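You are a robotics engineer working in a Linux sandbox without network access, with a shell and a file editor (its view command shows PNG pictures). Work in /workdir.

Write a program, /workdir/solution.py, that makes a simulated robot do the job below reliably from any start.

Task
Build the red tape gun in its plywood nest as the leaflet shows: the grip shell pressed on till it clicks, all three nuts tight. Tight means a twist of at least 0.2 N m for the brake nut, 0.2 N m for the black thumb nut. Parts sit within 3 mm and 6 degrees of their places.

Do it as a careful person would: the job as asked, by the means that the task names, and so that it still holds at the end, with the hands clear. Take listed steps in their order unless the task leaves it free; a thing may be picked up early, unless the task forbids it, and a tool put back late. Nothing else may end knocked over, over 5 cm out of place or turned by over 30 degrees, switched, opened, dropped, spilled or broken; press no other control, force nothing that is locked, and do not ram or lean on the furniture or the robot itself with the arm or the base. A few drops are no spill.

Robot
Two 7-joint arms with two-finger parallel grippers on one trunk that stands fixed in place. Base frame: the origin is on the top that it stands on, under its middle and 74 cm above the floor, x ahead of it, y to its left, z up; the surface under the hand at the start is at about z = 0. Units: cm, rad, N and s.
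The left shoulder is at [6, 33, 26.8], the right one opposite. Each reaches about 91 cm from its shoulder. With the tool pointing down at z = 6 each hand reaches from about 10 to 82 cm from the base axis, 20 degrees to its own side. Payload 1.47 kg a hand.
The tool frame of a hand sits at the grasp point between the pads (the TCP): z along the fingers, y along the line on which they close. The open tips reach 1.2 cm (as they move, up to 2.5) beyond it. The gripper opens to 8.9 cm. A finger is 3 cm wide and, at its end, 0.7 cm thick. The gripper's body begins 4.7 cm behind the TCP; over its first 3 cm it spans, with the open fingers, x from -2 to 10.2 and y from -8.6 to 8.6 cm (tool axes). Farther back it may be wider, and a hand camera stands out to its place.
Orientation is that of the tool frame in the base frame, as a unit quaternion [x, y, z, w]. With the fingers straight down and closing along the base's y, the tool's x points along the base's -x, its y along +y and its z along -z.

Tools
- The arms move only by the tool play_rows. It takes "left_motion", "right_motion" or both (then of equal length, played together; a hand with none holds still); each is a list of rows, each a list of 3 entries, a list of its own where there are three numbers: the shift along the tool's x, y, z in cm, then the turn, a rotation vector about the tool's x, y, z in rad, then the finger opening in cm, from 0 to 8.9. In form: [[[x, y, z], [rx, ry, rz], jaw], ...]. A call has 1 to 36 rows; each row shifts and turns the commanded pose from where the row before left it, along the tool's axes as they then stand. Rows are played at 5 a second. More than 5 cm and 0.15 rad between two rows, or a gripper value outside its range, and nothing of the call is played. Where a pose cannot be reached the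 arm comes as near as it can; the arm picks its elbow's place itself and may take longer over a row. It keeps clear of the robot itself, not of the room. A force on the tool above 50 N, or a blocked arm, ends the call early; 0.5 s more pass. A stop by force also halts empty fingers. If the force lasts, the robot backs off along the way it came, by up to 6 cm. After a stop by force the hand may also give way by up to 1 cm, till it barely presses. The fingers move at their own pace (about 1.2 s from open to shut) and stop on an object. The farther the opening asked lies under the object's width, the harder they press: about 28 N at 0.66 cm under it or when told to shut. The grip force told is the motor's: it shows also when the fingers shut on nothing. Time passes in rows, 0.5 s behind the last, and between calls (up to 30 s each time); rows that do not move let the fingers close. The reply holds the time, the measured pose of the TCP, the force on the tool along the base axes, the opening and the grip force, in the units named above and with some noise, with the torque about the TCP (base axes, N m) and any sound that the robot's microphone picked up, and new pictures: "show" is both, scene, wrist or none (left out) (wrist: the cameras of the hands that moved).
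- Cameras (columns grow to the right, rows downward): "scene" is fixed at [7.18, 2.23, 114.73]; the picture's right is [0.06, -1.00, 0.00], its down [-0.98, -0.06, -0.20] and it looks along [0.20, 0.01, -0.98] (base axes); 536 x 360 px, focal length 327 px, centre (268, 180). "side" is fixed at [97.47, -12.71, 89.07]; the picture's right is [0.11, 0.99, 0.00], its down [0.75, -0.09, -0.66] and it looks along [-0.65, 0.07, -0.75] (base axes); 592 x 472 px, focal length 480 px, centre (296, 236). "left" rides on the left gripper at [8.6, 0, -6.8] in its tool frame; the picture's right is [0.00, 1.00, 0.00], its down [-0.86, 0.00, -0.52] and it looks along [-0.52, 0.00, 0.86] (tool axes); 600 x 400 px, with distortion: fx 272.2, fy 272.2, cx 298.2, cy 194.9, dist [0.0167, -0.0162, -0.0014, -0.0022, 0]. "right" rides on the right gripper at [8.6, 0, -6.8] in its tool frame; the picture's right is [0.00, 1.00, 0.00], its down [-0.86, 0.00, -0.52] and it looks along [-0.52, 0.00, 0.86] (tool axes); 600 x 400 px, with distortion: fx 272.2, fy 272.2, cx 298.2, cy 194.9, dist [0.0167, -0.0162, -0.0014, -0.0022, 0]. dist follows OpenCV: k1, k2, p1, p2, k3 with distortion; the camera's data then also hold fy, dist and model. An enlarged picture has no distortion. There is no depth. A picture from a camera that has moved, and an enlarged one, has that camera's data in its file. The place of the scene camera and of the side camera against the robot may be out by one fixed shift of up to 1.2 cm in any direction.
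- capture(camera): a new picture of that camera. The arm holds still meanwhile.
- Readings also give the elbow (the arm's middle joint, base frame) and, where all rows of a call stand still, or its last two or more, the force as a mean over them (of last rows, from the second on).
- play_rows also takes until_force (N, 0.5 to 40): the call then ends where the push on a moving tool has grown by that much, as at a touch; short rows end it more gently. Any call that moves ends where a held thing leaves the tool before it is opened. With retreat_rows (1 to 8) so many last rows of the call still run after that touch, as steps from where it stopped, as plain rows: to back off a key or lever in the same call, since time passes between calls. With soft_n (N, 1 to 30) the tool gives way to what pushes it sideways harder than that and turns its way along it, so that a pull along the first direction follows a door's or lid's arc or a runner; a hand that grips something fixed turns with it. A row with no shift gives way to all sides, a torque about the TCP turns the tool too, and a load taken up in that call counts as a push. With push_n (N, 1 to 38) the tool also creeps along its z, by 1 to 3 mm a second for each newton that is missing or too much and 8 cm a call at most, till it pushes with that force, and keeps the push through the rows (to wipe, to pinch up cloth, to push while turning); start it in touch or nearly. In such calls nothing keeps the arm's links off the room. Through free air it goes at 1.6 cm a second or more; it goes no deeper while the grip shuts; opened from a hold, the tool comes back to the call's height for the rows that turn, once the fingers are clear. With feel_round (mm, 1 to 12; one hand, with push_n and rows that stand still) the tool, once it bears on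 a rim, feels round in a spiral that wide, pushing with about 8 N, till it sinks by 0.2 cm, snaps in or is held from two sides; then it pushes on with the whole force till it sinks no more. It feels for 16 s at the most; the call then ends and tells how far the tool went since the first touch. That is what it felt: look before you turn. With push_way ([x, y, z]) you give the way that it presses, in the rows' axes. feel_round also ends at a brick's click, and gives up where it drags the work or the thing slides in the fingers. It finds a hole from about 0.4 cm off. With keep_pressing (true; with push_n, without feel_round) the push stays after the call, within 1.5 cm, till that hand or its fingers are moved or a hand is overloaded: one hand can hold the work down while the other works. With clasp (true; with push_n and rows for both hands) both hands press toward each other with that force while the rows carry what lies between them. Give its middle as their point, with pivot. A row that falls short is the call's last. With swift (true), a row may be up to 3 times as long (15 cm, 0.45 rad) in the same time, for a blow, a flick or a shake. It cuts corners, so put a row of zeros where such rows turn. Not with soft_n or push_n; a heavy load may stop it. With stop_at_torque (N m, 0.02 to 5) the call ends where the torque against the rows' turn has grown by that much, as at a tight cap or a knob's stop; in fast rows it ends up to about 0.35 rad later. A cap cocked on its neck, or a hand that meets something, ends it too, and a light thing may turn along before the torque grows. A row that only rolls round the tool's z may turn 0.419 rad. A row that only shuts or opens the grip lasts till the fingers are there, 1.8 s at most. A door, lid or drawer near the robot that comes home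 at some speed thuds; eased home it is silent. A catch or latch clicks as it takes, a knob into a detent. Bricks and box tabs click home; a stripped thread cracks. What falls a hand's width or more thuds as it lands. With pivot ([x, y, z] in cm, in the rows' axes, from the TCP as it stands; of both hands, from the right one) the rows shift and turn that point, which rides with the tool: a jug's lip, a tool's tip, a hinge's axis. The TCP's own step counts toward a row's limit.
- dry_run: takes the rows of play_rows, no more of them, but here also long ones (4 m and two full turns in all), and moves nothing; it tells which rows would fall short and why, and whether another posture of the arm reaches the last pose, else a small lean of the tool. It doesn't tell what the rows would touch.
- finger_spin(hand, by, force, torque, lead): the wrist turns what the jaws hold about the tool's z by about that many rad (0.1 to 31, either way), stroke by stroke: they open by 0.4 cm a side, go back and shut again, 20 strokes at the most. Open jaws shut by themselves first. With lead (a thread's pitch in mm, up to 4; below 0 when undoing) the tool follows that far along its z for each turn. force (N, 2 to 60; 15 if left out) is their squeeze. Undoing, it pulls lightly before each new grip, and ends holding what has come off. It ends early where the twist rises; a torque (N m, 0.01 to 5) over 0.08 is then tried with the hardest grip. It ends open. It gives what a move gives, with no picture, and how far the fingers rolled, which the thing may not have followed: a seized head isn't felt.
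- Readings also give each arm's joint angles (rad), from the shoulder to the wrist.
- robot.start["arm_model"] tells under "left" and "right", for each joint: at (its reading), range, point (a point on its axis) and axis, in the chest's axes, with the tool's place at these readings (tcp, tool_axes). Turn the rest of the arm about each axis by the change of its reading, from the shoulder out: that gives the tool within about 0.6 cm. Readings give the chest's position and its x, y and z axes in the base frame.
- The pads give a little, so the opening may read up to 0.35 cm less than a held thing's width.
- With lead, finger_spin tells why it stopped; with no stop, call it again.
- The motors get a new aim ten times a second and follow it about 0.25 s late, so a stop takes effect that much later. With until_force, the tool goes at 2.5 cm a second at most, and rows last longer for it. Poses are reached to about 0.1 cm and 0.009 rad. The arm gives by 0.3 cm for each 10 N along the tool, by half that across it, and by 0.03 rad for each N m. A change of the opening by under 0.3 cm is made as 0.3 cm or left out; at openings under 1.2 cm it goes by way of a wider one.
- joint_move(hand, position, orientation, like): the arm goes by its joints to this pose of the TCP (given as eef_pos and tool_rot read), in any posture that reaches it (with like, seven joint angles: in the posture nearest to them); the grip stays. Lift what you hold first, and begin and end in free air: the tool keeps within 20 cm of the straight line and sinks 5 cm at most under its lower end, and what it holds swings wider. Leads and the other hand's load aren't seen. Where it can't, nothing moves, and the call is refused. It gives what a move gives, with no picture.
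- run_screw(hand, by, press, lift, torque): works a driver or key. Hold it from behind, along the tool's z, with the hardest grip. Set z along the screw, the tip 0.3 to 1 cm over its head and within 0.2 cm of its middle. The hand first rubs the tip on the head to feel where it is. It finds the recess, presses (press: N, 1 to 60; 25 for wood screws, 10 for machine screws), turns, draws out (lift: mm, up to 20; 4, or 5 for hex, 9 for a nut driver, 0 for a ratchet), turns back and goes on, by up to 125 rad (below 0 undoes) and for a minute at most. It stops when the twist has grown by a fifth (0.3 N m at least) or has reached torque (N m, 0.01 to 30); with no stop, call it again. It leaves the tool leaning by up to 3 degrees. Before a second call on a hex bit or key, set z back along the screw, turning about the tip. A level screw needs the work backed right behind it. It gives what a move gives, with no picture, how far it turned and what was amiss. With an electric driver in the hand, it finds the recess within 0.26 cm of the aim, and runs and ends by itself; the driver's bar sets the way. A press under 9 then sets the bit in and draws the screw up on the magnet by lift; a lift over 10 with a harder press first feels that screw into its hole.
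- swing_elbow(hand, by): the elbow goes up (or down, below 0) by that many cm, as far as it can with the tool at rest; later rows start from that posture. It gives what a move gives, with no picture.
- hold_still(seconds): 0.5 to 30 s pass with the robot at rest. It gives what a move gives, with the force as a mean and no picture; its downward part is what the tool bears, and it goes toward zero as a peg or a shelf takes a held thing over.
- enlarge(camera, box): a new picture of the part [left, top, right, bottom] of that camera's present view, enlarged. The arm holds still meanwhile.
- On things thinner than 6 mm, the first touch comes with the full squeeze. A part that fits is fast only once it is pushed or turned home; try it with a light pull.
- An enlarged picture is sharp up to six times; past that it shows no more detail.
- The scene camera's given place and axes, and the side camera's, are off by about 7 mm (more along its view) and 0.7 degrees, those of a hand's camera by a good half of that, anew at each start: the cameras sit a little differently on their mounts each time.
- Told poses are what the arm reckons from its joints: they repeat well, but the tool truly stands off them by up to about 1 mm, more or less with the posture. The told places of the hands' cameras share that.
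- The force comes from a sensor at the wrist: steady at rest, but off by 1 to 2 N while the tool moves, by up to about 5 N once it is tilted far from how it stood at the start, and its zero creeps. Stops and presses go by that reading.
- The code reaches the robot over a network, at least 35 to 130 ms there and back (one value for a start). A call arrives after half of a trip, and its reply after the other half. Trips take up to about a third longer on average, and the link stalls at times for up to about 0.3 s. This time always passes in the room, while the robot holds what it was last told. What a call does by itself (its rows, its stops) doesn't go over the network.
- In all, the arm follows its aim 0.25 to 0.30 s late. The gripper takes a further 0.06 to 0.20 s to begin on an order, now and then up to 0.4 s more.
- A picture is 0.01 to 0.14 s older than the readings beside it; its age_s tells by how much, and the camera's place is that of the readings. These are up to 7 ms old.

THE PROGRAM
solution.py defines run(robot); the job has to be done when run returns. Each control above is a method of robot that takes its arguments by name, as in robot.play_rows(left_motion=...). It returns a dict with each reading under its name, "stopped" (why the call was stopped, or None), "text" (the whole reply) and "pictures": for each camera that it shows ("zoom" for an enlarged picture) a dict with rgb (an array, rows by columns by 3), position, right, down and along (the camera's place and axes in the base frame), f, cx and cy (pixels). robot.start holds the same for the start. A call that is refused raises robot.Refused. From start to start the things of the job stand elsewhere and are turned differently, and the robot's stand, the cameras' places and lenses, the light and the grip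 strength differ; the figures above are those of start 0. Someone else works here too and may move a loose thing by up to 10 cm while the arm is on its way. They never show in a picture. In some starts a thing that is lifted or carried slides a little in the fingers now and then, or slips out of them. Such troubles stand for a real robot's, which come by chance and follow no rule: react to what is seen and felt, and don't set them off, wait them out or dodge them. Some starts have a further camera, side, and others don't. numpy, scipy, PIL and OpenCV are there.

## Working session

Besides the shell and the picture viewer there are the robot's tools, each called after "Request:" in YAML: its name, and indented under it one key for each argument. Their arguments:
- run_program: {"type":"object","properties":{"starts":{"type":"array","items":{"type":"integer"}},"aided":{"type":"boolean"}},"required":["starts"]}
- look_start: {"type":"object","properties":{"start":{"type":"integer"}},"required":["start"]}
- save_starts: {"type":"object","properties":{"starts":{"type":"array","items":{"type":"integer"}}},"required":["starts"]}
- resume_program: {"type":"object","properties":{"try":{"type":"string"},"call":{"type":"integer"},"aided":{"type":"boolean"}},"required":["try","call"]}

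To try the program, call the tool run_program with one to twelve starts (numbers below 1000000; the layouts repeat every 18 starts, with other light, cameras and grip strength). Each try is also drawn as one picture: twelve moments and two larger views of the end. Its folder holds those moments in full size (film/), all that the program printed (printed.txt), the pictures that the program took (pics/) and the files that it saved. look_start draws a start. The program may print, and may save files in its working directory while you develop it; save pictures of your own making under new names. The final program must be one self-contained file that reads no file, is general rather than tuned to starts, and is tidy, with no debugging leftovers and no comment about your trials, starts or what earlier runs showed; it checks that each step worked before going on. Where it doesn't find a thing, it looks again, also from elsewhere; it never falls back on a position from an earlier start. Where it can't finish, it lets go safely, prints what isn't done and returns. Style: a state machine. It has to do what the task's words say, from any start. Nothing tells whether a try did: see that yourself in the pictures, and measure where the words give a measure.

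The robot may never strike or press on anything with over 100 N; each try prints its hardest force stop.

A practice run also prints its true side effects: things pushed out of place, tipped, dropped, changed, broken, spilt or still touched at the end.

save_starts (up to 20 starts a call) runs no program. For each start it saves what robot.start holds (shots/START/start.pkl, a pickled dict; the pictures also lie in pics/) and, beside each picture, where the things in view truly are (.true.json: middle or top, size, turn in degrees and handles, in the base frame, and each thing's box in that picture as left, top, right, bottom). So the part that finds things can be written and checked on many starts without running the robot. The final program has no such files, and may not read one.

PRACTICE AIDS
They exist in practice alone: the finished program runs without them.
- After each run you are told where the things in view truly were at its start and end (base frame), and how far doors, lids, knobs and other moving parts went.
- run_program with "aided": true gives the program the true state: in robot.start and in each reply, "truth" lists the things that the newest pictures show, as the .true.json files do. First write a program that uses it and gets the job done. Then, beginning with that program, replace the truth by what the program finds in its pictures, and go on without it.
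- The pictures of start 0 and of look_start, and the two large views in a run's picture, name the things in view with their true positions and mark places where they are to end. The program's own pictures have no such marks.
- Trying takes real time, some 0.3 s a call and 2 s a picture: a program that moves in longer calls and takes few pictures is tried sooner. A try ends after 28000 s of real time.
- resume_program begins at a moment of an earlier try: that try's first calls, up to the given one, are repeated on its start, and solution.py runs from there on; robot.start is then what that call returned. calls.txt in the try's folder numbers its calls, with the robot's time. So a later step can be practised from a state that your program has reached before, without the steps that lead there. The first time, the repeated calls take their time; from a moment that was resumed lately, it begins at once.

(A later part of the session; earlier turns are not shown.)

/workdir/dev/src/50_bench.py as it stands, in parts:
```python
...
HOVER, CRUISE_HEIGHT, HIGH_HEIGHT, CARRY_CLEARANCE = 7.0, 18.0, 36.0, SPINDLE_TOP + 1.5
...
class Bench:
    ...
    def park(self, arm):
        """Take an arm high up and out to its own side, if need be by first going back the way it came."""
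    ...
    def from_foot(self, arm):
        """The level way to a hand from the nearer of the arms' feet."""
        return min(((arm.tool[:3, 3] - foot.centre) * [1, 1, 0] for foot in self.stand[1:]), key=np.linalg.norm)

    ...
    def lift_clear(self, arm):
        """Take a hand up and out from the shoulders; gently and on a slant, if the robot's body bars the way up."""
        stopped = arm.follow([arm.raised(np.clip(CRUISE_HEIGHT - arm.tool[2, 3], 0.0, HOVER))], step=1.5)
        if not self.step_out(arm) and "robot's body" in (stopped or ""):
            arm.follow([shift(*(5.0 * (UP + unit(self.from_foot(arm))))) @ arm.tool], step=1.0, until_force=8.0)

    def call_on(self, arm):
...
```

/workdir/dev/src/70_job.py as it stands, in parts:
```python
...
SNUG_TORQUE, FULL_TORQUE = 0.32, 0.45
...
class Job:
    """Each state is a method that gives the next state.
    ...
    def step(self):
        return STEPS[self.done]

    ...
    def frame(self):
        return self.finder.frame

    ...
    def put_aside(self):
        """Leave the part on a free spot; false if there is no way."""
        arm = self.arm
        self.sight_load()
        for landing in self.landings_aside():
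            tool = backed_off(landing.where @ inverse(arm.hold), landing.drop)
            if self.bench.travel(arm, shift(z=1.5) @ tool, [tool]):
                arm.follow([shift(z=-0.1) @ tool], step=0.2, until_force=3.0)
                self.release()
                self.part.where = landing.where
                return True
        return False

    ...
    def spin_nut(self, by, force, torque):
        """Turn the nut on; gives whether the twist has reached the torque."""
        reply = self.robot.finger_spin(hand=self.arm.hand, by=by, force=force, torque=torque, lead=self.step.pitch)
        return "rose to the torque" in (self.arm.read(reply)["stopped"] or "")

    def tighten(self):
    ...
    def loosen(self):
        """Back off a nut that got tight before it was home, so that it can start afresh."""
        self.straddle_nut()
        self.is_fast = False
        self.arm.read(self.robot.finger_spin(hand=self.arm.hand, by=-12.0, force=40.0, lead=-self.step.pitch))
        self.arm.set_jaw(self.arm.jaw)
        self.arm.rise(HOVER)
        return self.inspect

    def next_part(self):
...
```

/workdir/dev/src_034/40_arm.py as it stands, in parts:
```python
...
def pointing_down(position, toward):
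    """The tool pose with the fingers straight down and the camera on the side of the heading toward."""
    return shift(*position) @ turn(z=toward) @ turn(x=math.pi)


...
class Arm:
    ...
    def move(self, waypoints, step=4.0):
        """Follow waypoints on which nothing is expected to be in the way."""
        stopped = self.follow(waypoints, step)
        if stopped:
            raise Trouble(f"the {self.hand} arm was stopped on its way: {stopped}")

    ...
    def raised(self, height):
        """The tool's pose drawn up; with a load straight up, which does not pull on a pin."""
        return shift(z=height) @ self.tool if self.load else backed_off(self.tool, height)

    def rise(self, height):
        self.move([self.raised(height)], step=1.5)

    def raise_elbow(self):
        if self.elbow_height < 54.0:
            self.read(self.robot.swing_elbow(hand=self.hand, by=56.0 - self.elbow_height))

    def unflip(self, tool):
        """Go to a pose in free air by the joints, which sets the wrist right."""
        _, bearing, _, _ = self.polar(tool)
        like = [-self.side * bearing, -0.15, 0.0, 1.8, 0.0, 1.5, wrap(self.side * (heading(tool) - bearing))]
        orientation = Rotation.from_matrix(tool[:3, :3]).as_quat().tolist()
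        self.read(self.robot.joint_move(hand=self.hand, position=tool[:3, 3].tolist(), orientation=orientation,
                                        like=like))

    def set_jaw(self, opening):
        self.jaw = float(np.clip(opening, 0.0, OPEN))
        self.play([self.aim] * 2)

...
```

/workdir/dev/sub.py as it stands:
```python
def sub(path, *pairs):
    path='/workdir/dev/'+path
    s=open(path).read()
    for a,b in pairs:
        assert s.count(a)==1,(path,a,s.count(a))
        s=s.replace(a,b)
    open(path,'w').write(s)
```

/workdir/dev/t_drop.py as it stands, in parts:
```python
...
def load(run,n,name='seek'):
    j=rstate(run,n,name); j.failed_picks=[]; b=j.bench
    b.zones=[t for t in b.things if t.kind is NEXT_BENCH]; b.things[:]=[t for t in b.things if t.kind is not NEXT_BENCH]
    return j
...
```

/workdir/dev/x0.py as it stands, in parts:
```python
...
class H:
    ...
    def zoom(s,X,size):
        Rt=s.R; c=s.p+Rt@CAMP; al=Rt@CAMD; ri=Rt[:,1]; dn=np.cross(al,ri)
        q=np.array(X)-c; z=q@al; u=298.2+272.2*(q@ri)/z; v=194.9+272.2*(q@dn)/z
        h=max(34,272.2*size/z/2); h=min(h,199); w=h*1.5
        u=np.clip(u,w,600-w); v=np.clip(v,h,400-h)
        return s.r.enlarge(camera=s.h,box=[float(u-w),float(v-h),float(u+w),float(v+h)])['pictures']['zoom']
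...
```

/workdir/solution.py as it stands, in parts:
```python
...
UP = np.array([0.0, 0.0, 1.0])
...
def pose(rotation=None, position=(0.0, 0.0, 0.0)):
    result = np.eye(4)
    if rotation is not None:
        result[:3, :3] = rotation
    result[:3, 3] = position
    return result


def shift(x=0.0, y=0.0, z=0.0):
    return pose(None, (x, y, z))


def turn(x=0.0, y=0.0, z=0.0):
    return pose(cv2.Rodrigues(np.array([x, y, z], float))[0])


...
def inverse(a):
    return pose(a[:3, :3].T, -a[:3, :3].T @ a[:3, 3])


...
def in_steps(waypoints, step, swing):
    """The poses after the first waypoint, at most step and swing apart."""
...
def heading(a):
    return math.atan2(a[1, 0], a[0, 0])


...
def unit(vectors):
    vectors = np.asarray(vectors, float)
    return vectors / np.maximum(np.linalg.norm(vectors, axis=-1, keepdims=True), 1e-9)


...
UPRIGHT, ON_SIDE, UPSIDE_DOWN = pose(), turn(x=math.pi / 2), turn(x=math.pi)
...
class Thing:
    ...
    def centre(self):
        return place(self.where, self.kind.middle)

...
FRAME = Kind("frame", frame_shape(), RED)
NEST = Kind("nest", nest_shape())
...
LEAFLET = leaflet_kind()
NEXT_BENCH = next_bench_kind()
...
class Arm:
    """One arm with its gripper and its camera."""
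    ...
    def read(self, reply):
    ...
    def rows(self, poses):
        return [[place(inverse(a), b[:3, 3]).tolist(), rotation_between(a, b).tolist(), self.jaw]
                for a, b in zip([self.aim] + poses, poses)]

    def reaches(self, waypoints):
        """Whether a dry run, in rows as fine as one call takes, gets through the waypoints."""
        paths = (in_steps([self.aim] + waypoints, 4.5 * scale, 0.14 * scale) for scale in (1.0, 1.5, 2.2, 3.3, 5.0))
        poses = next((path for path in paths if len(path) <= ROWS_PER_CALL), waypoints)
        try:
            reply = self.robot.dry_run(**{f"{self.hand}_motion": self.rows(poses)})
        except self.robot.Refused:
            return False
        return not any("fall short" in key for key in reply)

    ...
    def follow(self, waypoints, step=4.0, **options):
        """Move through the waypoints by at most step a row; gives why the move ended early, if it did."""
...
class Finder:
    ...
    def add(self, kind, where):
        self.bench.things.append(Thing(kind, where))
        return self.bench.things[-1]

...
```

Request:
run_program:
  starts: [132,118,119,120]
  aided: false

```text
start 132: the program ran to its end; ended at 1883 s after 856 calls; force stops 0; side effects: none; picture: runs/042_start132/film.png
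truly, at the start (base frame, cm): brake pad middle [28.4, 18.0, 2.0], turned -97.0 degrees; tape hub middle [22.8, -36.1, 2.0], turned 101.0 degrees; blue tape roll middle [21.7, -61.7, 2.4], turned -30.0 degrees; brake spring middle [45.4, 16.3, 1.6], turned 0.0 degrees; brass washer middle [27.0, 6.2, 2.0], turned -97.0 degrees; tape guide middle [14.3, 27.7, 2.5], turned -4.0 degrees; tape wiper middle [45.1, 8.4, 3.5], turned 52.0 degrees; rubber roller middle [56.7, 23.0, 2.5], turned -6.0 degrees; spacer sleeve middle [12.6, 16.6, 2.6], turned 10.0 degrees; spacer sleeve middle [42.1, -1.9, 1.8], turned -137.0 degrees; side plate middle [44.4, -44.5, 1.4], turned -96.0 degrees; brake nut middle [49.8, -58.3, 0.8], turned 50.0 degrees; black thumb nut middle [21.5, -18.4, 0.8], turned 39.0 degrees; black thumb nut middle [42.1, -55.2, 0.8], turned 31.0 degrees; grip shell middle [60.3, -46.0, 0.9], turned 77.0 degrees; tape gun leaflet middle [60.1, -12.8, 13.3], turned -90.0 degrees
truly, at the end (base frame, cm): brake pad middle [31.5, -22.6, 1.4], turned -127.0 degrees; tape hub middle [31.4, -22.7, 3.6], turned 101.0 degrees; blue tape roll middle [31.4, -22.6, 4.2], turned 62.0 degrees; brake spring middle [31.4, -22.7, 6.2], turned -30.0 degrees; brass washer middle [31.4, -22.6, 7.0], turned -142.0 degrees; tape guide middle [41.2, -19.3, 3.7], turned -90.0 degrees; tape wiper middle [43.1, -26.6, 3.9], turned -90.0 degrees; rubber roller middle [40.7, -21.4, 3.7], turned -52.0 degrees; spacer sleeve middle [39.7, -26.2, 3.8], turned -21.0 degrees; spacer sleeve middle [37.9, -16.4, 3.8], turned -174.0 degrees; side plate middle [40.4, -21.3, 6.5], turned -90.0 degrees; brake nut middle [31.5, -22.6, 7.9], turned 70.0 degrees; black thumb nut middle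 [37.8, -16.4, 7.5], turned 6.0 degrees; black thumb nut middle [39.7, -26.2, 7.4], turned 50.0 degrees; grip shell middle [32.6, -10.1, 3.6], turned -90.0 degrees; short divider middle [28.0, -75.5, 3.9], turned -90.0 degrees
The tape gun is built.

start 118: the program ran to its end; ended at 1808 s after 789 calls; force stops 0; side effects: none; picture: runs/042_start118/film.png
truly, at the start (base frame, cm): brake pad middle [27.5, 28.0, 2.0], turned -90.0 degrees; tape hub middle [20.1, -33.5, 2.0], turned 178.0 degrees; blue tape roll middle [32.8, -28.7, 2.4], turned 126.0 degrees; brake spring middle [47.0, 36.6, 0.6], turned -65.0 degrees; brass washer middle [27.5, 16.2, 2.0], turned -90.0 degrees; tape guide middle [44.3, 9.8, 2.5], turned 105.0 degrees; tape wiper middle [43.9, 28.2, 3.5], turned 60.0 degrees; rubber roller middle [39.0, 35.2, 2.5], turned 101.0 degrees; spacer sleeve middle [24.2, 17.9, 3.6], turned -68.0 degrees; spacer sleeve middle [16.6, 24.1, 2.6], turned 110.0 degrees; side plate middle [48.6, -31.1, 1.4], turned -61.0 degrees; brake nut middle [24.8, -18.8, 0.8], turned -176.0 degrees; black thumb nut middle [41.5, -47.0, 0.8], turned -78.0 degrees; black thumb nut middle [16.1, -3.6, 0.8], turned -166.0 degrees; grip shell middle [16.8, -52.0, 0.9], turned -4.0 degrees; tape gun frame middle [36.5, -5.9, 5.0], turned -90.0 degrees
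truly, at the end (base frame, cm): brake pad middle [31.5, -12.6, 1.4], turned -135.0 degrees; tape hub middle [31.5, -12.7, 3.6], turned 119.0 degrees; blue tape roll middle [31.6, -12.7, 4.2], turned 155.0 degrees; brake spring middle [31.5, -12.5, 6.2], turned -125.0 degrees; brass washer middle [31.5, -12.6, 7.0], turned -121.0 degrees; tape guide middle [41.2, -9.3, 3.7], turned -90.0 degrees; tape wiper middle [43.1, -16.6, 3.9], turned -90.0 degrees; rubber roller middle [40.6, -11.4, 3.7], turned 56.0 degrees; spacer sleeve middle [37.9, -6.4, 3.8], turned -68.0 degrees; spacer sleeve middle [39.7, -16.2, 3.8], turned 123.0 degrees; side plate middle [40.4, -11.3, 6.5], turned -90.0 degrees; brake nut middle [31.5, -12.6, 7.9], turned 82.0 degrees; black thumb nut middle [39.7, -16.2, 7.4], turned -55.0 degrees; black thumb nut middle [37.9, -6.4, 7.5], turned 140.0 degrees; grip shell middle [32.6, -0.1, 3.6], turned 90.0 degrees; short divider middle [28.0, -65.5, 3.9], turned -90.0 degrees
The tape gun is built.

start 119: the program ran to its end; ended at 1246 s after 797 calls; force stops 0; side effects: none; picture: runs/042_start119/film.png
truly, at the start (base frame, cm): brake pad middle [28.7, 35.6, 2.0], turned -90.0 degrees; tape hub middle [20.9, -14.8, 2.0], turned -102.0 degrees; blue tape roll middle [27.6, -39.1, 2.4], turned -74.0 degrees; brass washer middle [28.7, 23.8, 2.0], turned -90.0 degrees; tape guide middle [48.0, 34.1, 3.5], turned -17.0 degrees; tape wiper middle [13.5, 7.8, 2.5], turned -50.0 degrees; rubber roller middle [22.5, 38.3, 2.5], turned -92.0 degrees; spacer sleeve middle [45.7, 44.1, 2.6], turned 108.0 degrees; spacer sleeve middle [33.1, 45.1, 2.6], turned 80.0 degrees; side plate middle [39.9, -23.1, 1.4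], turned -122.0 degrees; brake nut middle [18.4, -3.5, 0.8], turned 4.0 degrees; black thumb nut middle [38.9, -38.3, 0.8], turned 15.0 degrees; black thumb nut middle [24.1, -29.0, 0.8], turned 0.0 degrees; grip shell middle [52.8, -39.6, 0.9], turned -25.0 degrees; tape gun frame middle [36.5, 4.1, 5.0], turned -90.0 degrees; tape gun leaflet middle [60.5, 8.0, 13.3], turned -90.0 degrees
truly, at the end (base frame, cm): brake pad middle [28.7, 35.6, 2.0], turned -90.0 degrees; tape hub middle [20.9, -14.8, 2.0], turned -102.0 degrees; blue tape roll middle [27.6, -39.1, 2.4], turned -74.0 degrees; brass washer middle [28.7, 23.8, 2.0], turned -90.0 degrees; tape guide middle [41.2, 0.6, 3.7], turned -91.0 degrees; tape wiper middle [43.1, -6.7, 3.9], turned -90.0 degrees; rubber roller middle [40.7, -1.5, 3.7], turned -121.0 degrees; spacer sleeve middle [39.6, -6.3, 3.8], turned 125.0 degrees; spacer sleeve middle [37.9, 3.5, 3.8], turned 21.0 degrees; side plate middle [40.3, -1.4, 6.5], turned -91.0 degrees; brake nut middle [18.4, -3.5, 0.8], turned 4.0 degrees; black thumb nut middle [39.6, -6.3, 7.4], turned 34.0 degrees; black thumb nut middle [37.9, 3.5, 7.4], turned 4.0 degrees; grip shell middle [32.7, 9.9, 3.6], turned 89.0 degrees; tape gun frame middle [36.4, 4.1, 5.0], turned -91.0 degrees; plate rest middle [40.1, -23.4, 0.6], turned -122.0 degrees
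Trouble in tighten: the right arm was stopped on its way: right hand out of reach, approached as far as the arm can: row 2 (row 2: the arm would meet the robot's body; short by 0.7 cm and 0.0 rad)
Trouble in approach: the right arm found no way to its rest
Trouble in seek: the right arm found no way to its rest
Trouble in seek: the right arm found no way to its rest
Trouble in seek: the right arm found no way to its rest
Trouble in seek: the right arm found no way to its rest
Trouble in seek: the right arm found no way to its rest
Trouble in seek: the right arm found no way to its rest
Trouble in seek: the right arm found no way to its rest
Trouble in seek: the right arm found no way to its rest
Trouble in finish: the right arm found no way to its rest
Not done, still to fit: brake pad, tape hub, tape roll, brake spring, brass washer, brake nut.

start 120: the program ran to its end; ended at 1848 s after 805 calls; force stops 0; side effects: none; picture: runs/042_start120/film.png
truly, at the start (base frame, cm): brake pad middle [27.5, 43.0, 2.0], turned -90.0 degrees; tape hub middle [31.7, -12.2, 2.0], turned -53.0 degrees; blue tape roll middle [20.8, -28.8, 2.4], turned 49.0 degrees; brake spring middle [22.9, 15.9, 0.6], turned -105.0 degrees; brass washer middle [27.5, 31.2, 2.0], turned -90.0 degrees; tape guide middle [21.7, 35.4, 2.5], turned 2.0 degrees; tape wiper middle [55.8, 47.3, 2.5], turned 92.0 degrees; rubber roller middle [37.2, 37.7, 3.5], turned 117.0 degrees; spacer sleeve middle [39.4, 31.3, 3.6], turned 151.0 degrees; spacer sleeve middle [36.7, 49.3, 2.6], turned -40.0 degrees; side plate middle [45.9, -17.8, 1.4], turned -115.0 degrees; brake nut middle [51.1, -38.7, 0.8], turned -26.0 degrees; black thumb nut middle [20.0, 5.3, 0.8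], turned 180.0 degrees; black thumb nut middle [14.0, -1.1, 0.8], turned -125.0 degrees; grip shell middle [58.6, -26.6, 0.9], turned 48.0 degrees; peg board middle [35.8, 37.0, 1.2], turned -90.0 degrees
truly, at the end (base frame, cm): brake pad middle [31.4, 2.3, 1.4], turned -167.0 degrees; tape hub middle [31.4, 2.4, 3.6], turned -39.0 degrees; blue tape roll middle [31.4, 2.3, 4.2], turned -147.0 degrees; brake spring middle [31.4, 2.4, 6.2], turned -108.0 degrees; brass washer middle [31.4, 2.4, 7.0], turned -139.0 degrees; tape guide middle [41.2, 5.7, 3.7], turned -90.0 degrees; tape wiper middle [43.1, -1.7, 3.9], turned -90.0 degrees; rubber roller middle [40.7, 3.5, 3.7], turned 56.0 degrees; spacer sleeve middle [37.9, 8.5, 3.8], turned 133.0 degrees; spacer sleeve middle [39.6, -1.3, 3.8], turned -42.0 degrees; side plate middle [40.3, 3.6, 6.5], turned -90.0 degrees; brake nut middle [31.4, 2.4, 7.9], turned 18.0 degrees; black thumb nut middle [37.9, 8.5, 7.5], turned -89.0 degrees; black thumb nut middle [39.6, -1.3, 7.4], turned -114.0 degrees; grip shell middle [32.8, 14.9, 3.6], turned 90.0 degrees; brown bulb tray middle [34.0, -75.5, 4.0], turned -90.0 degrees
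Trouble in tighten: the right arm was stopped on its way: right hand out of reach, approached as far as the arm can: row 1 (row 1: the arm would meet the robot's body; short by 1.1 cm and 0.0 rad)
The tape gun is built.
```

```bash
cd /workdir; md5sum solution.py; python - <<'E'
import itertools
L=[l.split() for l in open('runs/042_start119/calls.txt')]
i0=[i for i,l in enumerate(L) if l[3].startswith('finger')][0]
out=[]
for k,g in itertools.groupby(L[i0-12:],key=lambda l:l[3]):
    g=list(g); out.append(f"{k[:5]}x{len(g)}@{g[0][0]}/{g[0][1]}")
print(' '.join(out))
E
PYTHONPATH=.:$PYTHONPATH python - <<'E'
import json,glob,numpy as np,solution as S
np.set_printoptions(suppress=True,precision=2,linewidth=160)
fs=sorted(glob.glob('runs/042_start119/pics/*zoom.json'),key=lambda f:int(f.split('/')[-1].split('_')[0]))
for f in fs[-24:]:
    j=json.load(open(f)); c=S.pose(np.c_[j['right'],j['down'],j['along']],j['position']); t=c@S.inverse(S.CAMERA_MOUNT)
    print(f.split('/')[-1][:5],t[:3,3],t[:3,2],round(S.heading(t),2))
E
```

```text
1718a59c2d5cc93ee6f20572312b1788  solution.py
play_x3@421/748.6 dry_rx1@424/751.7 play_x1@425/753.4 enlarx1@426/753.4 dry_rx1@427/753.6 play_x1@428/757.2 enlarx1@429/757.3 dry_rx1@430/757.6 play_x2@431/761.4 fingex1@433/828.1 play_x1@434/829.1 fingex1@435/890.9 play_x1@436/891.9 fingex1@437/927.0 play_x1@438/928.0 fingex1@439/943.2 play_x1@440/945.0 dry_rx1@441/945.1 play_x1@442/946.7 enlarx1@443/946.8 dry_rx1@444/946.9 play_x1@445/950.5 enlarx1@446/950.6 dry_rx1@447/951.9 play_x1@448/957.2 dry_rx1@449/957.4 play_x1@450/961.8 enlarx1@451/961.9 play_x1@452/963.1 enlarx1@453/963.2 play_x4@454/964.3 dry_rx1@458/969.7 play_x1@459/973.5 enlarx2@460/973.6 play_x2@462/974.8 enlarx2@464/976.0 play_x2@466/977.2 enlarx1@468/979.6 play_x3@469/980.7 dry_rx1@472/984.1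 play_x1@473/985.7 enlarx1@474/985.8 dry_rx1@475/985.9 play_x1@476/989.5 enlarx1@477/989.6 dry_rx1@478/990.0 play_x2@479/993.4 fingex1@481/1060.4 play_x1@482/1061.4 fingex1@483/1123.3 play_x1@484/1124.4 fingex1@485/1149.8 play_x1@486/1150.8 fingex1@487/1182.1 play_x4@488/1183.1 dry_rx94@492/1185.9 play_x1@586/1198.7 dry_rx14@587/1198.8 play_x1@601/1201.2 dry_rx14@602/1201.3 play_x1@616/1203.7 dry_rx14@617/1203.8 play_x1@631/1206.2 dry_rx14@632/1206.3 play_x3@646/1208.8 dry_rx14@649/1210.7 play_x3@663/1213.3 dry_rx14@666/1215.0 play_x3@680/1217.7 dry_rx14@683/1219.4 play_x3@697/1222.1 dry_rx14@700/1223.9 play_x3@714/1226.5 dry_rx14@717/1228.2 play_x3@731/1230.8 dry_rx14@734/1232.6 play_x3@748/1235.1 dry_rx14@751/1236.8 play_x3@765/1239.3 dry_rx15@768/1241.1 play_x1@783/1243.9 dry_rx14@784/1244.0
426_z [40.79 -1.7  10.52] [-0.  0. -1.] 1.69
430_z [40.77 -1.77  9.13] [ 0.  0. -1.] 1.68
436_z [39.52  2.91 16.24] [-0.  0. -1.] 1.68
439_z [35.87 -1.78 16.22] [-0.  0. -1.] -3.01
445_z [ 24.02 -29.02  10.06] [-0. -0. -1.] -1.59
447_z [ 24.16 -29.1    4.8 ] [-0.  0. -1.] -1.57
455_z [37.91  3.49 12.48] [ 0.  0. -1.] -1.04
456_z [37.91  3.47 12.49] [ 0.  0. -1.] -1.04
459_z [37.93  3.67 11.34] [-0.01  0.01 -1.  ] -1.03
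460_z [37.92  3.66 11.34] [-0.01  0.01 -1.  ] -1.03
463_z [37.91  3.55  9.98] [-0.01  0.01 -1.  ] -1.03
469_z [40.38 -0.48 17.38] [-0.  0. -1.] -1.03
472_z [41.85  6.04 17.34] [-0. -0. -1.] 0.57
489_z [39.22 -0.92 17.39] [-0.  0. -1.] -1.3
492_z [42.37  4.93 17.35] [-0. -0. -1.] 0.3
497_z [ 38.6  -38.35   9.65] [-0. -0. -1.] 0.02
499_z [ 38.74 -38.29   4.91] [ 0. -0. -1.] 0.01
506_z [39.7  -6.31 12.74] [ 0.01  0.   -1.  ] 0.79
507_z [39.7  -6.3  12.73] [ 0.01  0.   -1.  ] 0.79
510_z [39.75 -6.47 11.4 ] [-0.01 -0.   -1.  ] 0.79
511_z [39.75 -6.46 11.41] [-0.01 -0.   -1.  ] 0.79
514_z [39.68 -6.42 10.07] [-0. -0. -1.] 0.79
520_z [42.9  -3.16 17.48] [-0.  0. -1.] 0.79
523_z [36.39 -3.25 17.46] [-0. -0. -1.] 2.39
```

View /workdir/runs/042_start119/film.png

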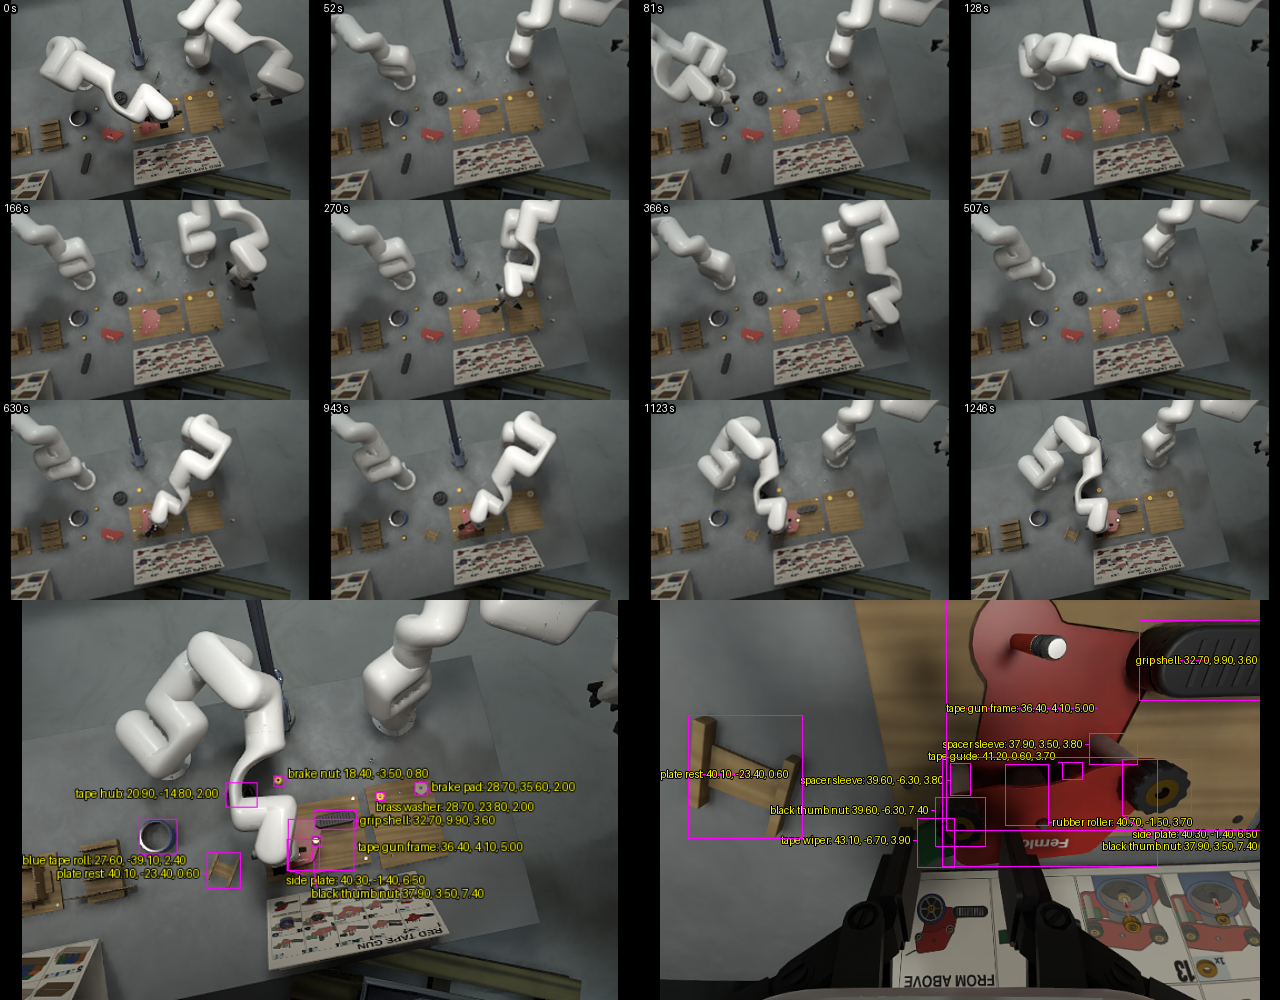

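```bash
cd /workdir; cat > dev/t_elbow.py <<'E'
import pickle,glob,numpy as np
for d in sorted(glob.glob('runs/03[23]*_start*/log.pkl')):
    f=open(d,'rb'); L=[]
    try:
        while 1: L.append(pickle.load(f))
    except Exception: pass
    if len(L)==1: L=L[0]
    out=[];last=-9
    for i,(n,a,r) in enumerate(L):
        if n=='finger_spin':
            h=a['hand']
            if i-last>4:
                p=next(L[k][2] for k in range(i-1,0,-1) if h+'_elbow' in L[k][2]); out.append(f"\n   {h[0]} tcp={np.round(p[h+'_eef_pos'][:2])} J7={p[h+'_joint angles'][6]:.1f} {np.round(p[h+'_elbow']).astype(int)}")
            out.append(str(np.round(r[h+'_elbow']).astype(int))); last=i
    sw=[(np.round(next(L[k][2] for k in range(i-1,0,-1) if a['hand']+'_elbow' in L[k][2])[a['hand']+'_elbow'][2]),np.round(r[a['hand']+'_elbow'][2])) for i,(n,a,r) in enumerate(L) if n=='swing_elbow']
    print(d.split('/')[1],'swings',[(int(a),int(b)) for a,b in sw][:8],*out)
E
python dev/t_elbow.py
cat > dev/exp/probe119.py <<'E'

np.set_printoptions(suppress=True,precision=2,linewidth=200)
def run(robot):
    arm=Arm.__new__(Arm); arm.robot,arm.hand,arm.side,arm.shoulder=robot,'right',-1,np.array([6.0,-33.0])
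    arm.load=arm.hold=None; arm.heard=''; arm.ways_back=[]
    r=arm.read(robot.hold_still(seconds=0.5)); arm.jaw=arm.width
    def show(n):
        r=arm.read(robot.hold_still(seconds=0.5)); print(n,arm.tool[:3,3],round(heading(arm.tool),2),arm.width,np.array(r['right_joint angles']),r['right_elbow'],arm.force)
    def dry(name,wps,step=1.5):
        rep=robot.dry_run(right_motion=arm.rows(in_steps([arm.aim]+wps,step,0.14)))
        print('  ',name,[f'{str(v)[:90]}' for k,v in rep.items() if 'fall short' in k] or 'ok')
    show('now'); dry('up',[shift(z=7)@arm.tool])
    for k in range(2):
        r=robot.swing_elbow(hand='right',by=56.0-arm.elbow_height); print('  swing',r.get('stopped'),r['text'][-120:].replace('\n','|')); show('swung'); dry('up',[shift(z=7)@arm.tool])
    print(arm.follow([shift(z=7)@arm.tool],step=1.5)); show('risen')
    r=robot.swing_elbow(hand='right',by=56.0-arm.elbow_height); show('swung')
E
cat dev/final_042.py dev/exp/probe119.py > solution.py
```

```text
032_start30 swings [(53, 56), (45, 55), (52, 55), (48, 55)] 
   l tcp=[38.  9.] J7=-0.9 [ 1 18 52] [ 9 30 56] [10 30 56] [10 30 56] [10 30 56] 
   l tcp=[40. -1.] J7=-0.2 [15 26 54] [21 32 53] [21 31 53] [17 28 54] [20 30 53] 
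   r tcp=[32.  2.] J7=-0.8 [ -6 -14  46] [ 10 -27  56] [ 11 -27  56] [ 11 -28  56] [ 11 -27  56]
032_start31 swings [(53, 56), (53, 55), (54, 56), (39, 56)] 
   r tcp=[38. -6.] J7=-0.3 [ 11 -30  56] [ 11 -29  56] [ 11 -29  56] [ 11 -29  56] [ 11 -29  56] 
   r tcp=[ 40. -16.] J7=-0.1 [  8 -32  57] [  8 -31  56] [  8 -31  56] [  8 -31  56] [  8 -31  56] 
   r tcp=[ 31. -13.] J7=-0.4 [  2 -34  56] [ -3 -26  54] [ -3 -26  54] [  0 -30  56] [ -7 -21  51]
032_start33 swings [(52, 55), (41, 55), (45, 55), (39, 54)] 
   l tcp=[ 38. -16.] J7=-0.4 [ 8 11 47] [ 8 11 47] [ 7 10 46] [ 3  7 41] [ 3  7 41] 
   r tcp=[ 40. -26.] J7=-0.1 [  7 -39  56] [  8 -42  55] [  7 -42  55] [ 12 -56  45] [ 11 -53  48] 
   r tcp=[ 31. -23.] J7=0.7 [ 12 -61  36] [  2 -46  53] [  2 -46  53] [ 10 -59  41] [  9 -58  43]
032_start35 swings [(52, 56), (35, 56), (36, 55), (46, 55), (50, 55), (45, 55), (41, 56), (41, 55)] 
   l tcp=[38.  3.] J7=-0.4 [10 26 56] [12 28 56] [13 29 56] [12 28 56] [12 28 55] 
   r tcp=[40. -6.] J7=-0.3 [ 12 -29  56] [ 12 -29  56] [ 12 -29  56] [ 12 -29  56] [ 12 -29  56]
033_start38 swings [(54, 56), (41, 55), (53, 55), (48, 56)] 
   r tcp=[38.  4.] J7=-0.4 [ 10 -21  54] [-2 -9 43] [-2 -9 42] [  6 -17  52] [-2 -8 41] 
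   r tcp=[40. -6.] J7=-0.5 [ 10 -27  56] [ -1 -10  45] [ -1 -10  45] [  1 -15  50] [  0 -12  47] 
   r tcp=[31. -3.] J7=-0.2 [  7 -29  56] [  8 -29  56] [  8 -30  56] [  8 -29  56] [  8 -29  56]
033_start40 swings [(38, 56), (47, 56), (54, 55), (44, 56), (43, 55)] 
   r tcp=[38.  3.] J7=-0.1 [ 17 -27  54] [ 14 -25  54] [ 14 -24  54] [ 15 -26  54] [ 15 -25  54] 
   r tcp=[40. -6.] J7=0.3 [ 24 -43  49] [ 15 -32  55] [ 15 -32  55] [ 22 -40  51] [ 19 -37  53] 
   r tcp=[31. -3.] J7=-0.2 [  8 -30  56] [  8 -30  56] [  8 -30  56] [  8 -30  56] [  8 -30  56]
033_start47 swings [(51, 55), (52, 56), (41, 55)] 
   r tcp=[38.  3.] J7=-0.6 [  6 -17  52] [ -1 -10  44] [-2 -9 42] [  4 -15  50] [  3 -14  50] 
   r tcp=[40. -6.] J7=-0.1 [ 16 -34  55] [ 12 -29  56] [ 12 -29  56] [ 12 -29  56] [ 12 -29  56] 
   r tcp=[32. -3.] J7=-0.2 [  7 -29  56] [  8 -29  56] [  8 -29  56] [  8 -30  56] [  8 -30  56]
033_start53 swings [(54, 56), (53, 55), (46, 56), (48, 56), (38, 56)] 
   r tcp=[38.  3.] J7=-0.1 [ 16 -26  54] [ 14 -25  54] [ 14 -24  54] [ 15 -26  54] [ 15 -25  54] 
   l tcp=[40. -6.] J7=-0.0 [18 25 53] [23 29 51] [23 29 51] [18 25 53] [19 25 52] 
   r tcp=[32. -3.] J7=-0.2 [  8 -30  56] [  8 -30  56] [  9 -29  56] [  8 -29  56] [  8 -30  56]
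```

```bash
cd /workdir; cp -r dev/src dev/src_042; cd dev; python - <<'E'
from sub import sub
sub('src/50_bench.py',('''        """Take a hand up and out from the shoulders; gently and on a slant, if the robot's body bars the way up."""
''','''        """Take a hand up and out from the shoulders; gently and on a slant, if the robot's body bars the way up."""
        arm.raise_elbow()
'''))
sub('src/40_arm.py',('''    def raise_elbow(self):
''','''    def raise_elbow(self):
        """Left to itself the elbow may sink to one side, where the camera pole can block the arm."""
'''))
sub('src/70_job.py',('''        reply = self.robot.finger_spin(hand=self.arm.hand, by=by, force=force, torque=torque, lead=self.step.pitch)
        return "rose to the torque" in (self.arm.read(reply)["stopped"] or "")
''','''        arm = self.arm
        reply = arm.read(self.robot.finger_spin(hand=arm.hand, by=by, force=force, torque=torque, lead=self.step.pitch))
        arm.raise_elbow()
        return "rose to the torque" in (reply["stopped"] or "")
'''))
E
cd ..; python dev/build.py; cp solution.py dev/final_044.py; awk 'length>120' solution.py | wc -l
cat > dev/exp/probe119.py <<'E'

np.set_printoptions(suppress=True,precision=2,linewidth=200)
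def run(robot):
    class R:
        start=dict(robot.hold_still(seconds=0.5)); start['pictures']={h:robot.capture(camera=h)['pictures'][h] for h in ('left','right')}
        def __getattr__(s,k): return getattr(robot,k)
    job=Job(R()); b,f=job.bench,job.finder; arm=b.working=job.arm=b.arms[1]; arm.jaw=3.78; b.arms[0].jaw=b.arms[0].width
    F=shift(31.5,-2.7); f.frame,f.nest=f.add(FRAME,F),f.add(NEST,F); b.zones.append(Thing(NEXT_BENCH,shift(*f.frame.centre[:2])))
    f.leaflet=f.add(LEAFLET,shift(50.85,8.0)@ON_SIDE)
    def show(n):
        r=arm.read(robot.hold_still(seconds=0.5)); print(n,arm.tool[:3,3],round(heading(arm.tool),2),arm.width,np.array(r['right_joint angles']),r['right_elbow'],arm.force)
    show('now'); job.done=8
    if MODE=='stuck':
        print(arm.follow([arm.raised(7.0)],step=1.5)); show('tried'); b.lift_clear(arm); show('lifted')
    else:
        xy=arm.tool[:2,3].copy(); arm.raise_elbow(); show('swung')
        arm.move([pointing_down((*xy,arm.tool[2,3]),heading(arm.tool))]); print(job.spin_nut(3.0,50.0,FULL_TORQUE)); show('spun'); arm.rise(HOVER); show('risen')
    b.park(arm); show('parked')
    try: print('big swing',robot.swing_elbow(hand='right',by=40.0)['stopped']); show('swung')
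    except robot.Refused as e: print('REFUSED',e)
E
(cat dev/final_044.py; echo "MODE='stuck'"; cat dev/exp/probe119.py) > solution.py
```

```text
2384 lines
0
```

Request:
resume_program:
  try: "042_start119"
  call: 487

```text
start 119: the program crashed; ended at 1192 s after 24 calls; force stops 0; side effects: none; picture: runs/043_start119/film.png
truly, at the start (base frame, cm): brake pad middle [28.7, 35.6, 2.0], turned -90.0 degrees; tape hub middle [20.9, -14.8, 2.0], turned -102.0 degrees; blue tape roll middle [27.6, -39.1, 2.4], turned -74.0 degrees; brass washer middle [28.7, 23.8, 2.0], turned -90.0 degrees; tape guide middle [48.0, 34.1, 3.5], turned -17.0 degrees; tape wiper middle [13.5, 7.8, 2.5], turned -50.0 degrees; rubber roller middle [22.5, 38.3, 2.5], turned -92.0 degrees; spacer sleeve middle [45.7, 44.1, 2.6], turned 108.0 degrees; spacer sleeve middle [33.1, 45.1, 2.6], turned 80.0 degrees; side plate middle [39.9, -23.1, 1.4], turned -122.0 degrees; brake nut middle [18.4, -3.5, 0.8], turned 4.0 degrees; black thumb nut middle [38.9, -38.3, 0.8], turned 15.0 degrees; black thumb nut middle [24.1, -29.0, 0.8], turned 0.0 degrees; grip shell middle [52.8, -39.6, 0.9], turned -25.0 degrees; tape gun frame middle [36.5, 4.1, 5.0], turned -90.0 degrees; tape gun leaflet middle [60.5, 8.0, 13.3], turned -90.0 degrees
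truly, at the end (base frame, cm): brake pad middle [28.7, 35.6, 2.0], turned -90.0 degrees; tape hub middle [20.9, -14.8, 2.0], turned -102.0 degrees; blue tape roll middle [27.6, -39.1, 2.4], turned -74.0 degrees; brass washer middle [28.7, 23.8, 2.0], turned -90.0 degrees; tape guide middle [41.2, 0.6, 3.7], turned -91.0 degrees; tape wiper middle [43.1, -6.7, 3.9], turned -90.0 degrees; rubber roller middle [40.7, -1.5, 3.7], turned -121.0 degrees; spacer sleeve middle [39.6, -6.3, 3.8], turned 125.0 degrees; spacer sleeve middle [37.9, 3.5, 3.8], turned 21.0 degrees; side plate middle [40.3, -1.4, 6.5], turned -91.0 degrees; brake nut middle [18.4, -3.5, 0.8], turned 4.0 degrees; black thumb nut middle [39.6, -6.3, 7.4], turned 34.0 degrees; black thumb nut middle [37.9, 3.5, 7.4], turned 4.0 degrees; grip shell middle [32.7, 9.9, 3.6], turned 89.0 degrees; tape gun frame middle [36.4, 4.1, 5.0], turned -91.0 degrees; plate rest middle [40.1, -23.4, 0.6], turned -122.0 degrees
now [39.87 -6.29  9.82] 3.09 3.93 [-1.05 -1.07  1.53  2.26  1.15  1.28  3.06] [-2.09, -8.2, 41.09] [0.6 0.4 0.5]
right hand out of reach, approached as far as the arm can: row 2 (row 2: the arm would meet the robot's body; short by 0.7 cm and 0.0 rad)
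tried [39.87 -6.3  11.95] 3.09 3.93 [-1.04 -1.1   1.46  2.24  1.13  1.36  3.06] [-2.5, -8.01, 40.62] [0.4 0.4 0.2]
lifted [39.87 -6.3  11.95] 3.09 3.93 [-1.04 -1.1   1.46  2.24  1.13  1.36  3.06] [-2.5, -8.01, 40.62] [0.4 0.3 0.2]
Traceback (most recent call last):
  File "solution.py", line 2403, in run
    b.park(arm); show('parked')
    ~~~~~~^^^^^
  File "solution.py", line 1261, in park
    raise Trouble(f"the {arm.hand} arm found no way to its rest")
<run_path>.Trouble: the right arm found no way to its rest
```

```bash
cd /workdir; (cat dev/final_044.py; echo "MODE='prevent'"; cat dev/exp/probe119.py) > solution.py
```

```text
(no output)
```

Request:
resume_program:
  try: "042_start119"
  call: 487

```text
start 119: the program ran to its end; ended at 1241 s after 18 calls; force stops 0; side effects: none; picture: runs/044_start119/film.png
truly, at the start (base frame, cm): brake pad middle [28.7, 35.6, 2.0], turned -90.0 degrees; tape hub middle [20.9, -14.8, 2.0], turned -102.0 degrees; blue tape roll middle [27.6, -39.1, 2.4], turned -74.0 degrees; brass washer middle [28.7, 23.8, 2.0], turned -90.0 degrees; tape guide middle [48.0, 34.1, 3.5], turned -17.0 degrees; tape wiper middle [13.5, 7.8, 2.5], turned -50.0 degrees; rubber roller middle [22.5, 38.3, 2.5], turned -92.0 degrees; spacer sleeve middle [45.7, 44.1, 2.6], turned 108.0 degrees; spacer sleeve middle [33.1, 45.1, 2.6], turned 80.0 degrees; side plate middle [39.9, -23.1, 1.4], turned -122.0 degrees; brake nut middle [18.4, -3.5, 0.8], turned 4.0 degrees; black thumb nut middle [38.9, -38.3, 0.8], turned 15.0 degrees; black thumb nut middle [24.1, -29.0, 0.8], turned 0.0 degrees; grip shell middle [52.8, -39.6, 0.9], turned -25.0 degrees; tape gun frame middle [36.5, 4.1, 5.0], turned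 -90.0 degrees; tape gun leaflet middle [60.5, 8.0, 13.3], turned -90.0 degrees
truly, at the end (base frame, cm): brake pad middle [28.7, 35.6, 2.0], turned -90.0 degrees; tape hub middle [20.9, -14.8, 2.0], turned -102.0 degrees; blue tape roll middle [27.6, -39.1, 2.4], turned -74.0 degrees; brass washer middle [28.7, 23.8, 2.0], turned -90.0 degrees; side plate middle [40.3, -1.4, 6.5], turned -91.0 degrees; brake nut middle [18.4, -3.5, 0.8], turned 4.0 degrees; black thumb nut middle [39.6, -6.3, 7.4], turned 33.0 degrees; black thumb nut middle [37.9, 3.5, 7.4], turned 4.0 degrees; grip shell middle [32.8, 9.9, 3.6], turned 89.0 degrees; brown bulb tray middle [34.0, -80.5, 4.0], turned -90.0 degrees; short divider middle [28.0, -55.5, 3.9], turned -90.0 degrees; short divider middle [32.0, -55.5, 3.9], turned -90.0 degrees; short divider middle [36.0, -55.5, 3.9], turned -90.0 degrees; blue candle bulb box middle [25.5, -99.5, 5.0], turned -94.0 degrees; divider rack middle [34.0, -55.5, 1.3], turned -90.0 degrees; long divider middle [40.0, -55.5, 3.9], turned -90.0 degrees
now [39.87 -6.29  9.82] 3.09 3.93 [-1.05 -1.07  1.53  2.26  1.15  1.28  3.06] [-2.09, -8.2, 41.09] [0.5 0.4 0.4]
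swung [39.87 -6.29  9.82] 3.09 3.93 [-1.05 -1.07  1.53  2.26  1.15  1.28  3.06] [-2.09, -8.2, 41.09] [0.5 0.5 0.4]
False
spun [39.68 -6.34  9.87] -0.98 3.93 [-1.7  -0.09  2.37  2.37  0.11  0.7   1.57] [10.5, -27.0, 55.61] [ 0.4  0.5 -0.1]
risen [39.64 -6.39 16.86] -0.98 3.93 [-1.65  0.09  2.33  2.29 -0.08  0.91  1.71] [9.89, -32.49, 56.28] [0.1 0.3 0.3]
parked [ 22.32 -74.16  35.75] 0.41 3.93 [-3.05  0.3   2.04  1.79 -0.27  1.5  -1.37] [-0.01, -38.2, 55.5] [ 0.6 -0.1  0.2]
big swing None
swung [ 22.32 -74.15  35.75] 0.41 3.93 [-3.05  0.3   2.04  1.79 -0.27  1.5  -1.37] [-0.01, -38.2, 55.5] [ 0.7 -0.1  0.3]
```

```bash
cd /workdir; cp dev/final_044.py solution.py; md5sum solution.py
```

```text
4c42e9df16663ed0eed16bc6652c1f56  solution.py
```

```bash
cd /workdir; rm dev/final_044.py; cp dev/src_042/*.py dev/src/; cd dev; python - <<'E'
from sub import sub
sub('src/50_bench.py',('''        """Take a hand up and out from the shoulders; gently and on a slant, if the robot's body bars the way up."""
''','''        """Take a hand up and out from the shoulders; where the robot's body bars that, on a slant, or unwind it."""
'''),('''            arm.follow([shift(*(5.0 * (UP + unit(self.from_foot(arm))))) @ arm.tool], step=1.0, until_force=8.0)
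''','''            if arm.follow([shift(*(5.0 * (UP + unit(self.from_foot(arm))))) @ arm.tool], step=1.0, until_force=8.0):
                arm.unwind()
'''))
sub('src/40_arm.py',('''    def unflip(self, tool):
''','''    def unwind(self):
        """Turn the hand back from the stop of its last joint, where the elbow gives way toward the camera pole."""
        excess = self.wrist_joint - np.clip(self.wrist_joint, -1.5, 1.5)
        if excess:
            self.follow([self.aim @ turn(z=self.side * excess)], until_force=8.0)
        self.raise_elbow()

    def unflip(self, tool):
'''))
sub('src/70_job.py',('''        reply = self.robot.finger_spin(hand=self.arm.hand, by=by, force=force, torque=torque, lead=self.step.pitch)
        return "rose to the torque" in (self.arm.read(reply)["stopped"] or "")
''','''        reply = self.robot.finger_spin(hand=self.arm.hand, by=by, force=force, torque=torque, lead=self.step.pitch)
        self.arm.read(reply)
        self.arm.unwind()
        return "rose to the torque" in (reply["stopped"] or "")
'''),('''        self.arm.set_jaw(self.arm.jaw)
        self.arm.rise(HOVER)
''','''        self.arm.set_jaw(self.arm.jaw)
        self.arm.unwind()
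        self.arm.rise(HOVER)
'''))
E
cd ..; python dev/build.py; cp solution.py dev/final_047.py; awk 'length>120' solution.py | wc -l
sed -i 's/xy=arm.tool\[:2,3\].copy(); arm.raise_elbow()/xy=arm.tool[:2,3].copy(); arm.unwind()/; s/b.lift_clear(arm); show(.lifted.)/b.lift_clear(arm); show("lifted")/; /big swing/d; /REFUSED/d' dev/exp/probe119.py
(cat dev/final_047.py; echo "MODE='stuck'"; cat dev/exp/probe119.py) > solution.py
python - <<'E'
import pickle,glob,numpy as np
for d in sorted(glob.glob('runs/03[23]*_start*/log.pkl')):
    f=open(d,'rb'); L=[]
    try:
        while 1: L.append(pickle.load(f))
    except Exception: pass
    if len(L)==1: L=L[0]
    print(d.split('/')[1],[(a['hand'][0],round(r[a['hand']+'_joint angles'][6],1),round(r[a['hand']+'_gripper_width'],1)) for n,a,r in L if n=='finger_spin'])
E
```

```text
2391 lines
0
032_start30 [('l', -2.7, 3.9), ('l', -2.7, 3.9), ('l', 0.0, 4.0), ('l', -1.0, 3.9), ('l', -3.1, 3.9), ('l', -3.1, 3.9), ('l', -0.7, 4.0), ('l', -1.6, 3.9), ('r', 0.9, 3.9), ('r', 2.7, 3.9), ('r', -0.7, 3.9), ('r', -0.1, 3.9)]
032_start31 [('r', 2.6, 3.9), ('r', 2.6, 3.9), ('r', 0.1, 3.9), ('r', 1.0, 3.9), ('r', 2.7, 4.0), ('r', 2.7, 3.9), ('r', -0.5, 4.0), ('r', 0.2, 3.9), ('r', 3.1, 3.9), ('r', 3.1, 3.9), ('r', 1.8, 3.9), ('r', 3.1, 3.9)]
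032_start33 [('l', -3.0, 3.9), ('l', -2.9, 3.9), ('l', -0.3, 4.0), ('l', -0.3, 3.9), ('r', 3.0, 3.9), ('r', 2.9, 3.9), ('r', 0.0, 4.0), ('r', 0.6, 3.9), ('r', 3.1, 3.9), ('r', 3.1, 3.9), ('r', 0.0, 3.9), ('r', 0.6, 3.9)]
032_start35 [('l', -2.5, 3.9), ('l', -2.7, 3.9), ('l', 0.0, 4.0), ('l', 0.0, 3.9), ('r', 2.6, 3.9), ('r', 2.6, 3.9), ('r', 0.3, 4.0), ('r', 0.6, 3.9)]
033_start38 [('r', 2.6, 3.9), ('r', 2.6, 3.9), ('r', 0.1, 4.0), ('r', 2.8, 3.9), ('r', 2.7, 3.9), ('r', 2.7, 3.9), ('r', 1.5, 3.9), ('r', 2.0, 3.9), ('r', 3.1, 3.9), ('r', 2.7, 3.9), ('r', 0.4, 4.0), ('r', 2.5, 3.9)]
033_start40 [('r', 2.6, 3.9), ('r', 2.8, 3.9), ('r', 0.6, 4.0), ('r', 1.5, 3.9), ('r', 2.8, 3.9), ('r', 2.8, 3.9), ('r', 0.8, 4.0), ('r', 1.3, 3.9), ('r', 2.7, 3.9), ('r', 2.7, 3.9), ('r', -0.6, 4.0), ('r', 2.4, 3.9)]
033_start47 [('r', 2.6, 3.9), ('r', 2.6, 3.9), ('r', 1.8, 3.9), ('r', 1.4, 3.9), ('r', 2.6, 3.9), ('r', 2.6, 3.9), ('r', -1.0, 3.9), ('r', -0.4, 3.9), ('r', 3.1, 3.9), ('r', 2.7, 3.9), ('r', -0.9, 3.9), ('r', -0.3, 3.9)]
033_start53 [('r', 2.8, 3.9), ('r', 2.8, 3.9), ('r', 0.6, 4.0), ('r', 1.1, 3.9), ('l', -3.0, 3.9), ('l', -3.0, 3.9), ('l', -0.4, 3.9), ('l', -1.0, 3.9), ('r', 2.7, 3.9), ('r', 2.6, 3.9), ('r', 0.2, 3.9), ('r', 1.1, 3.9)]
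```

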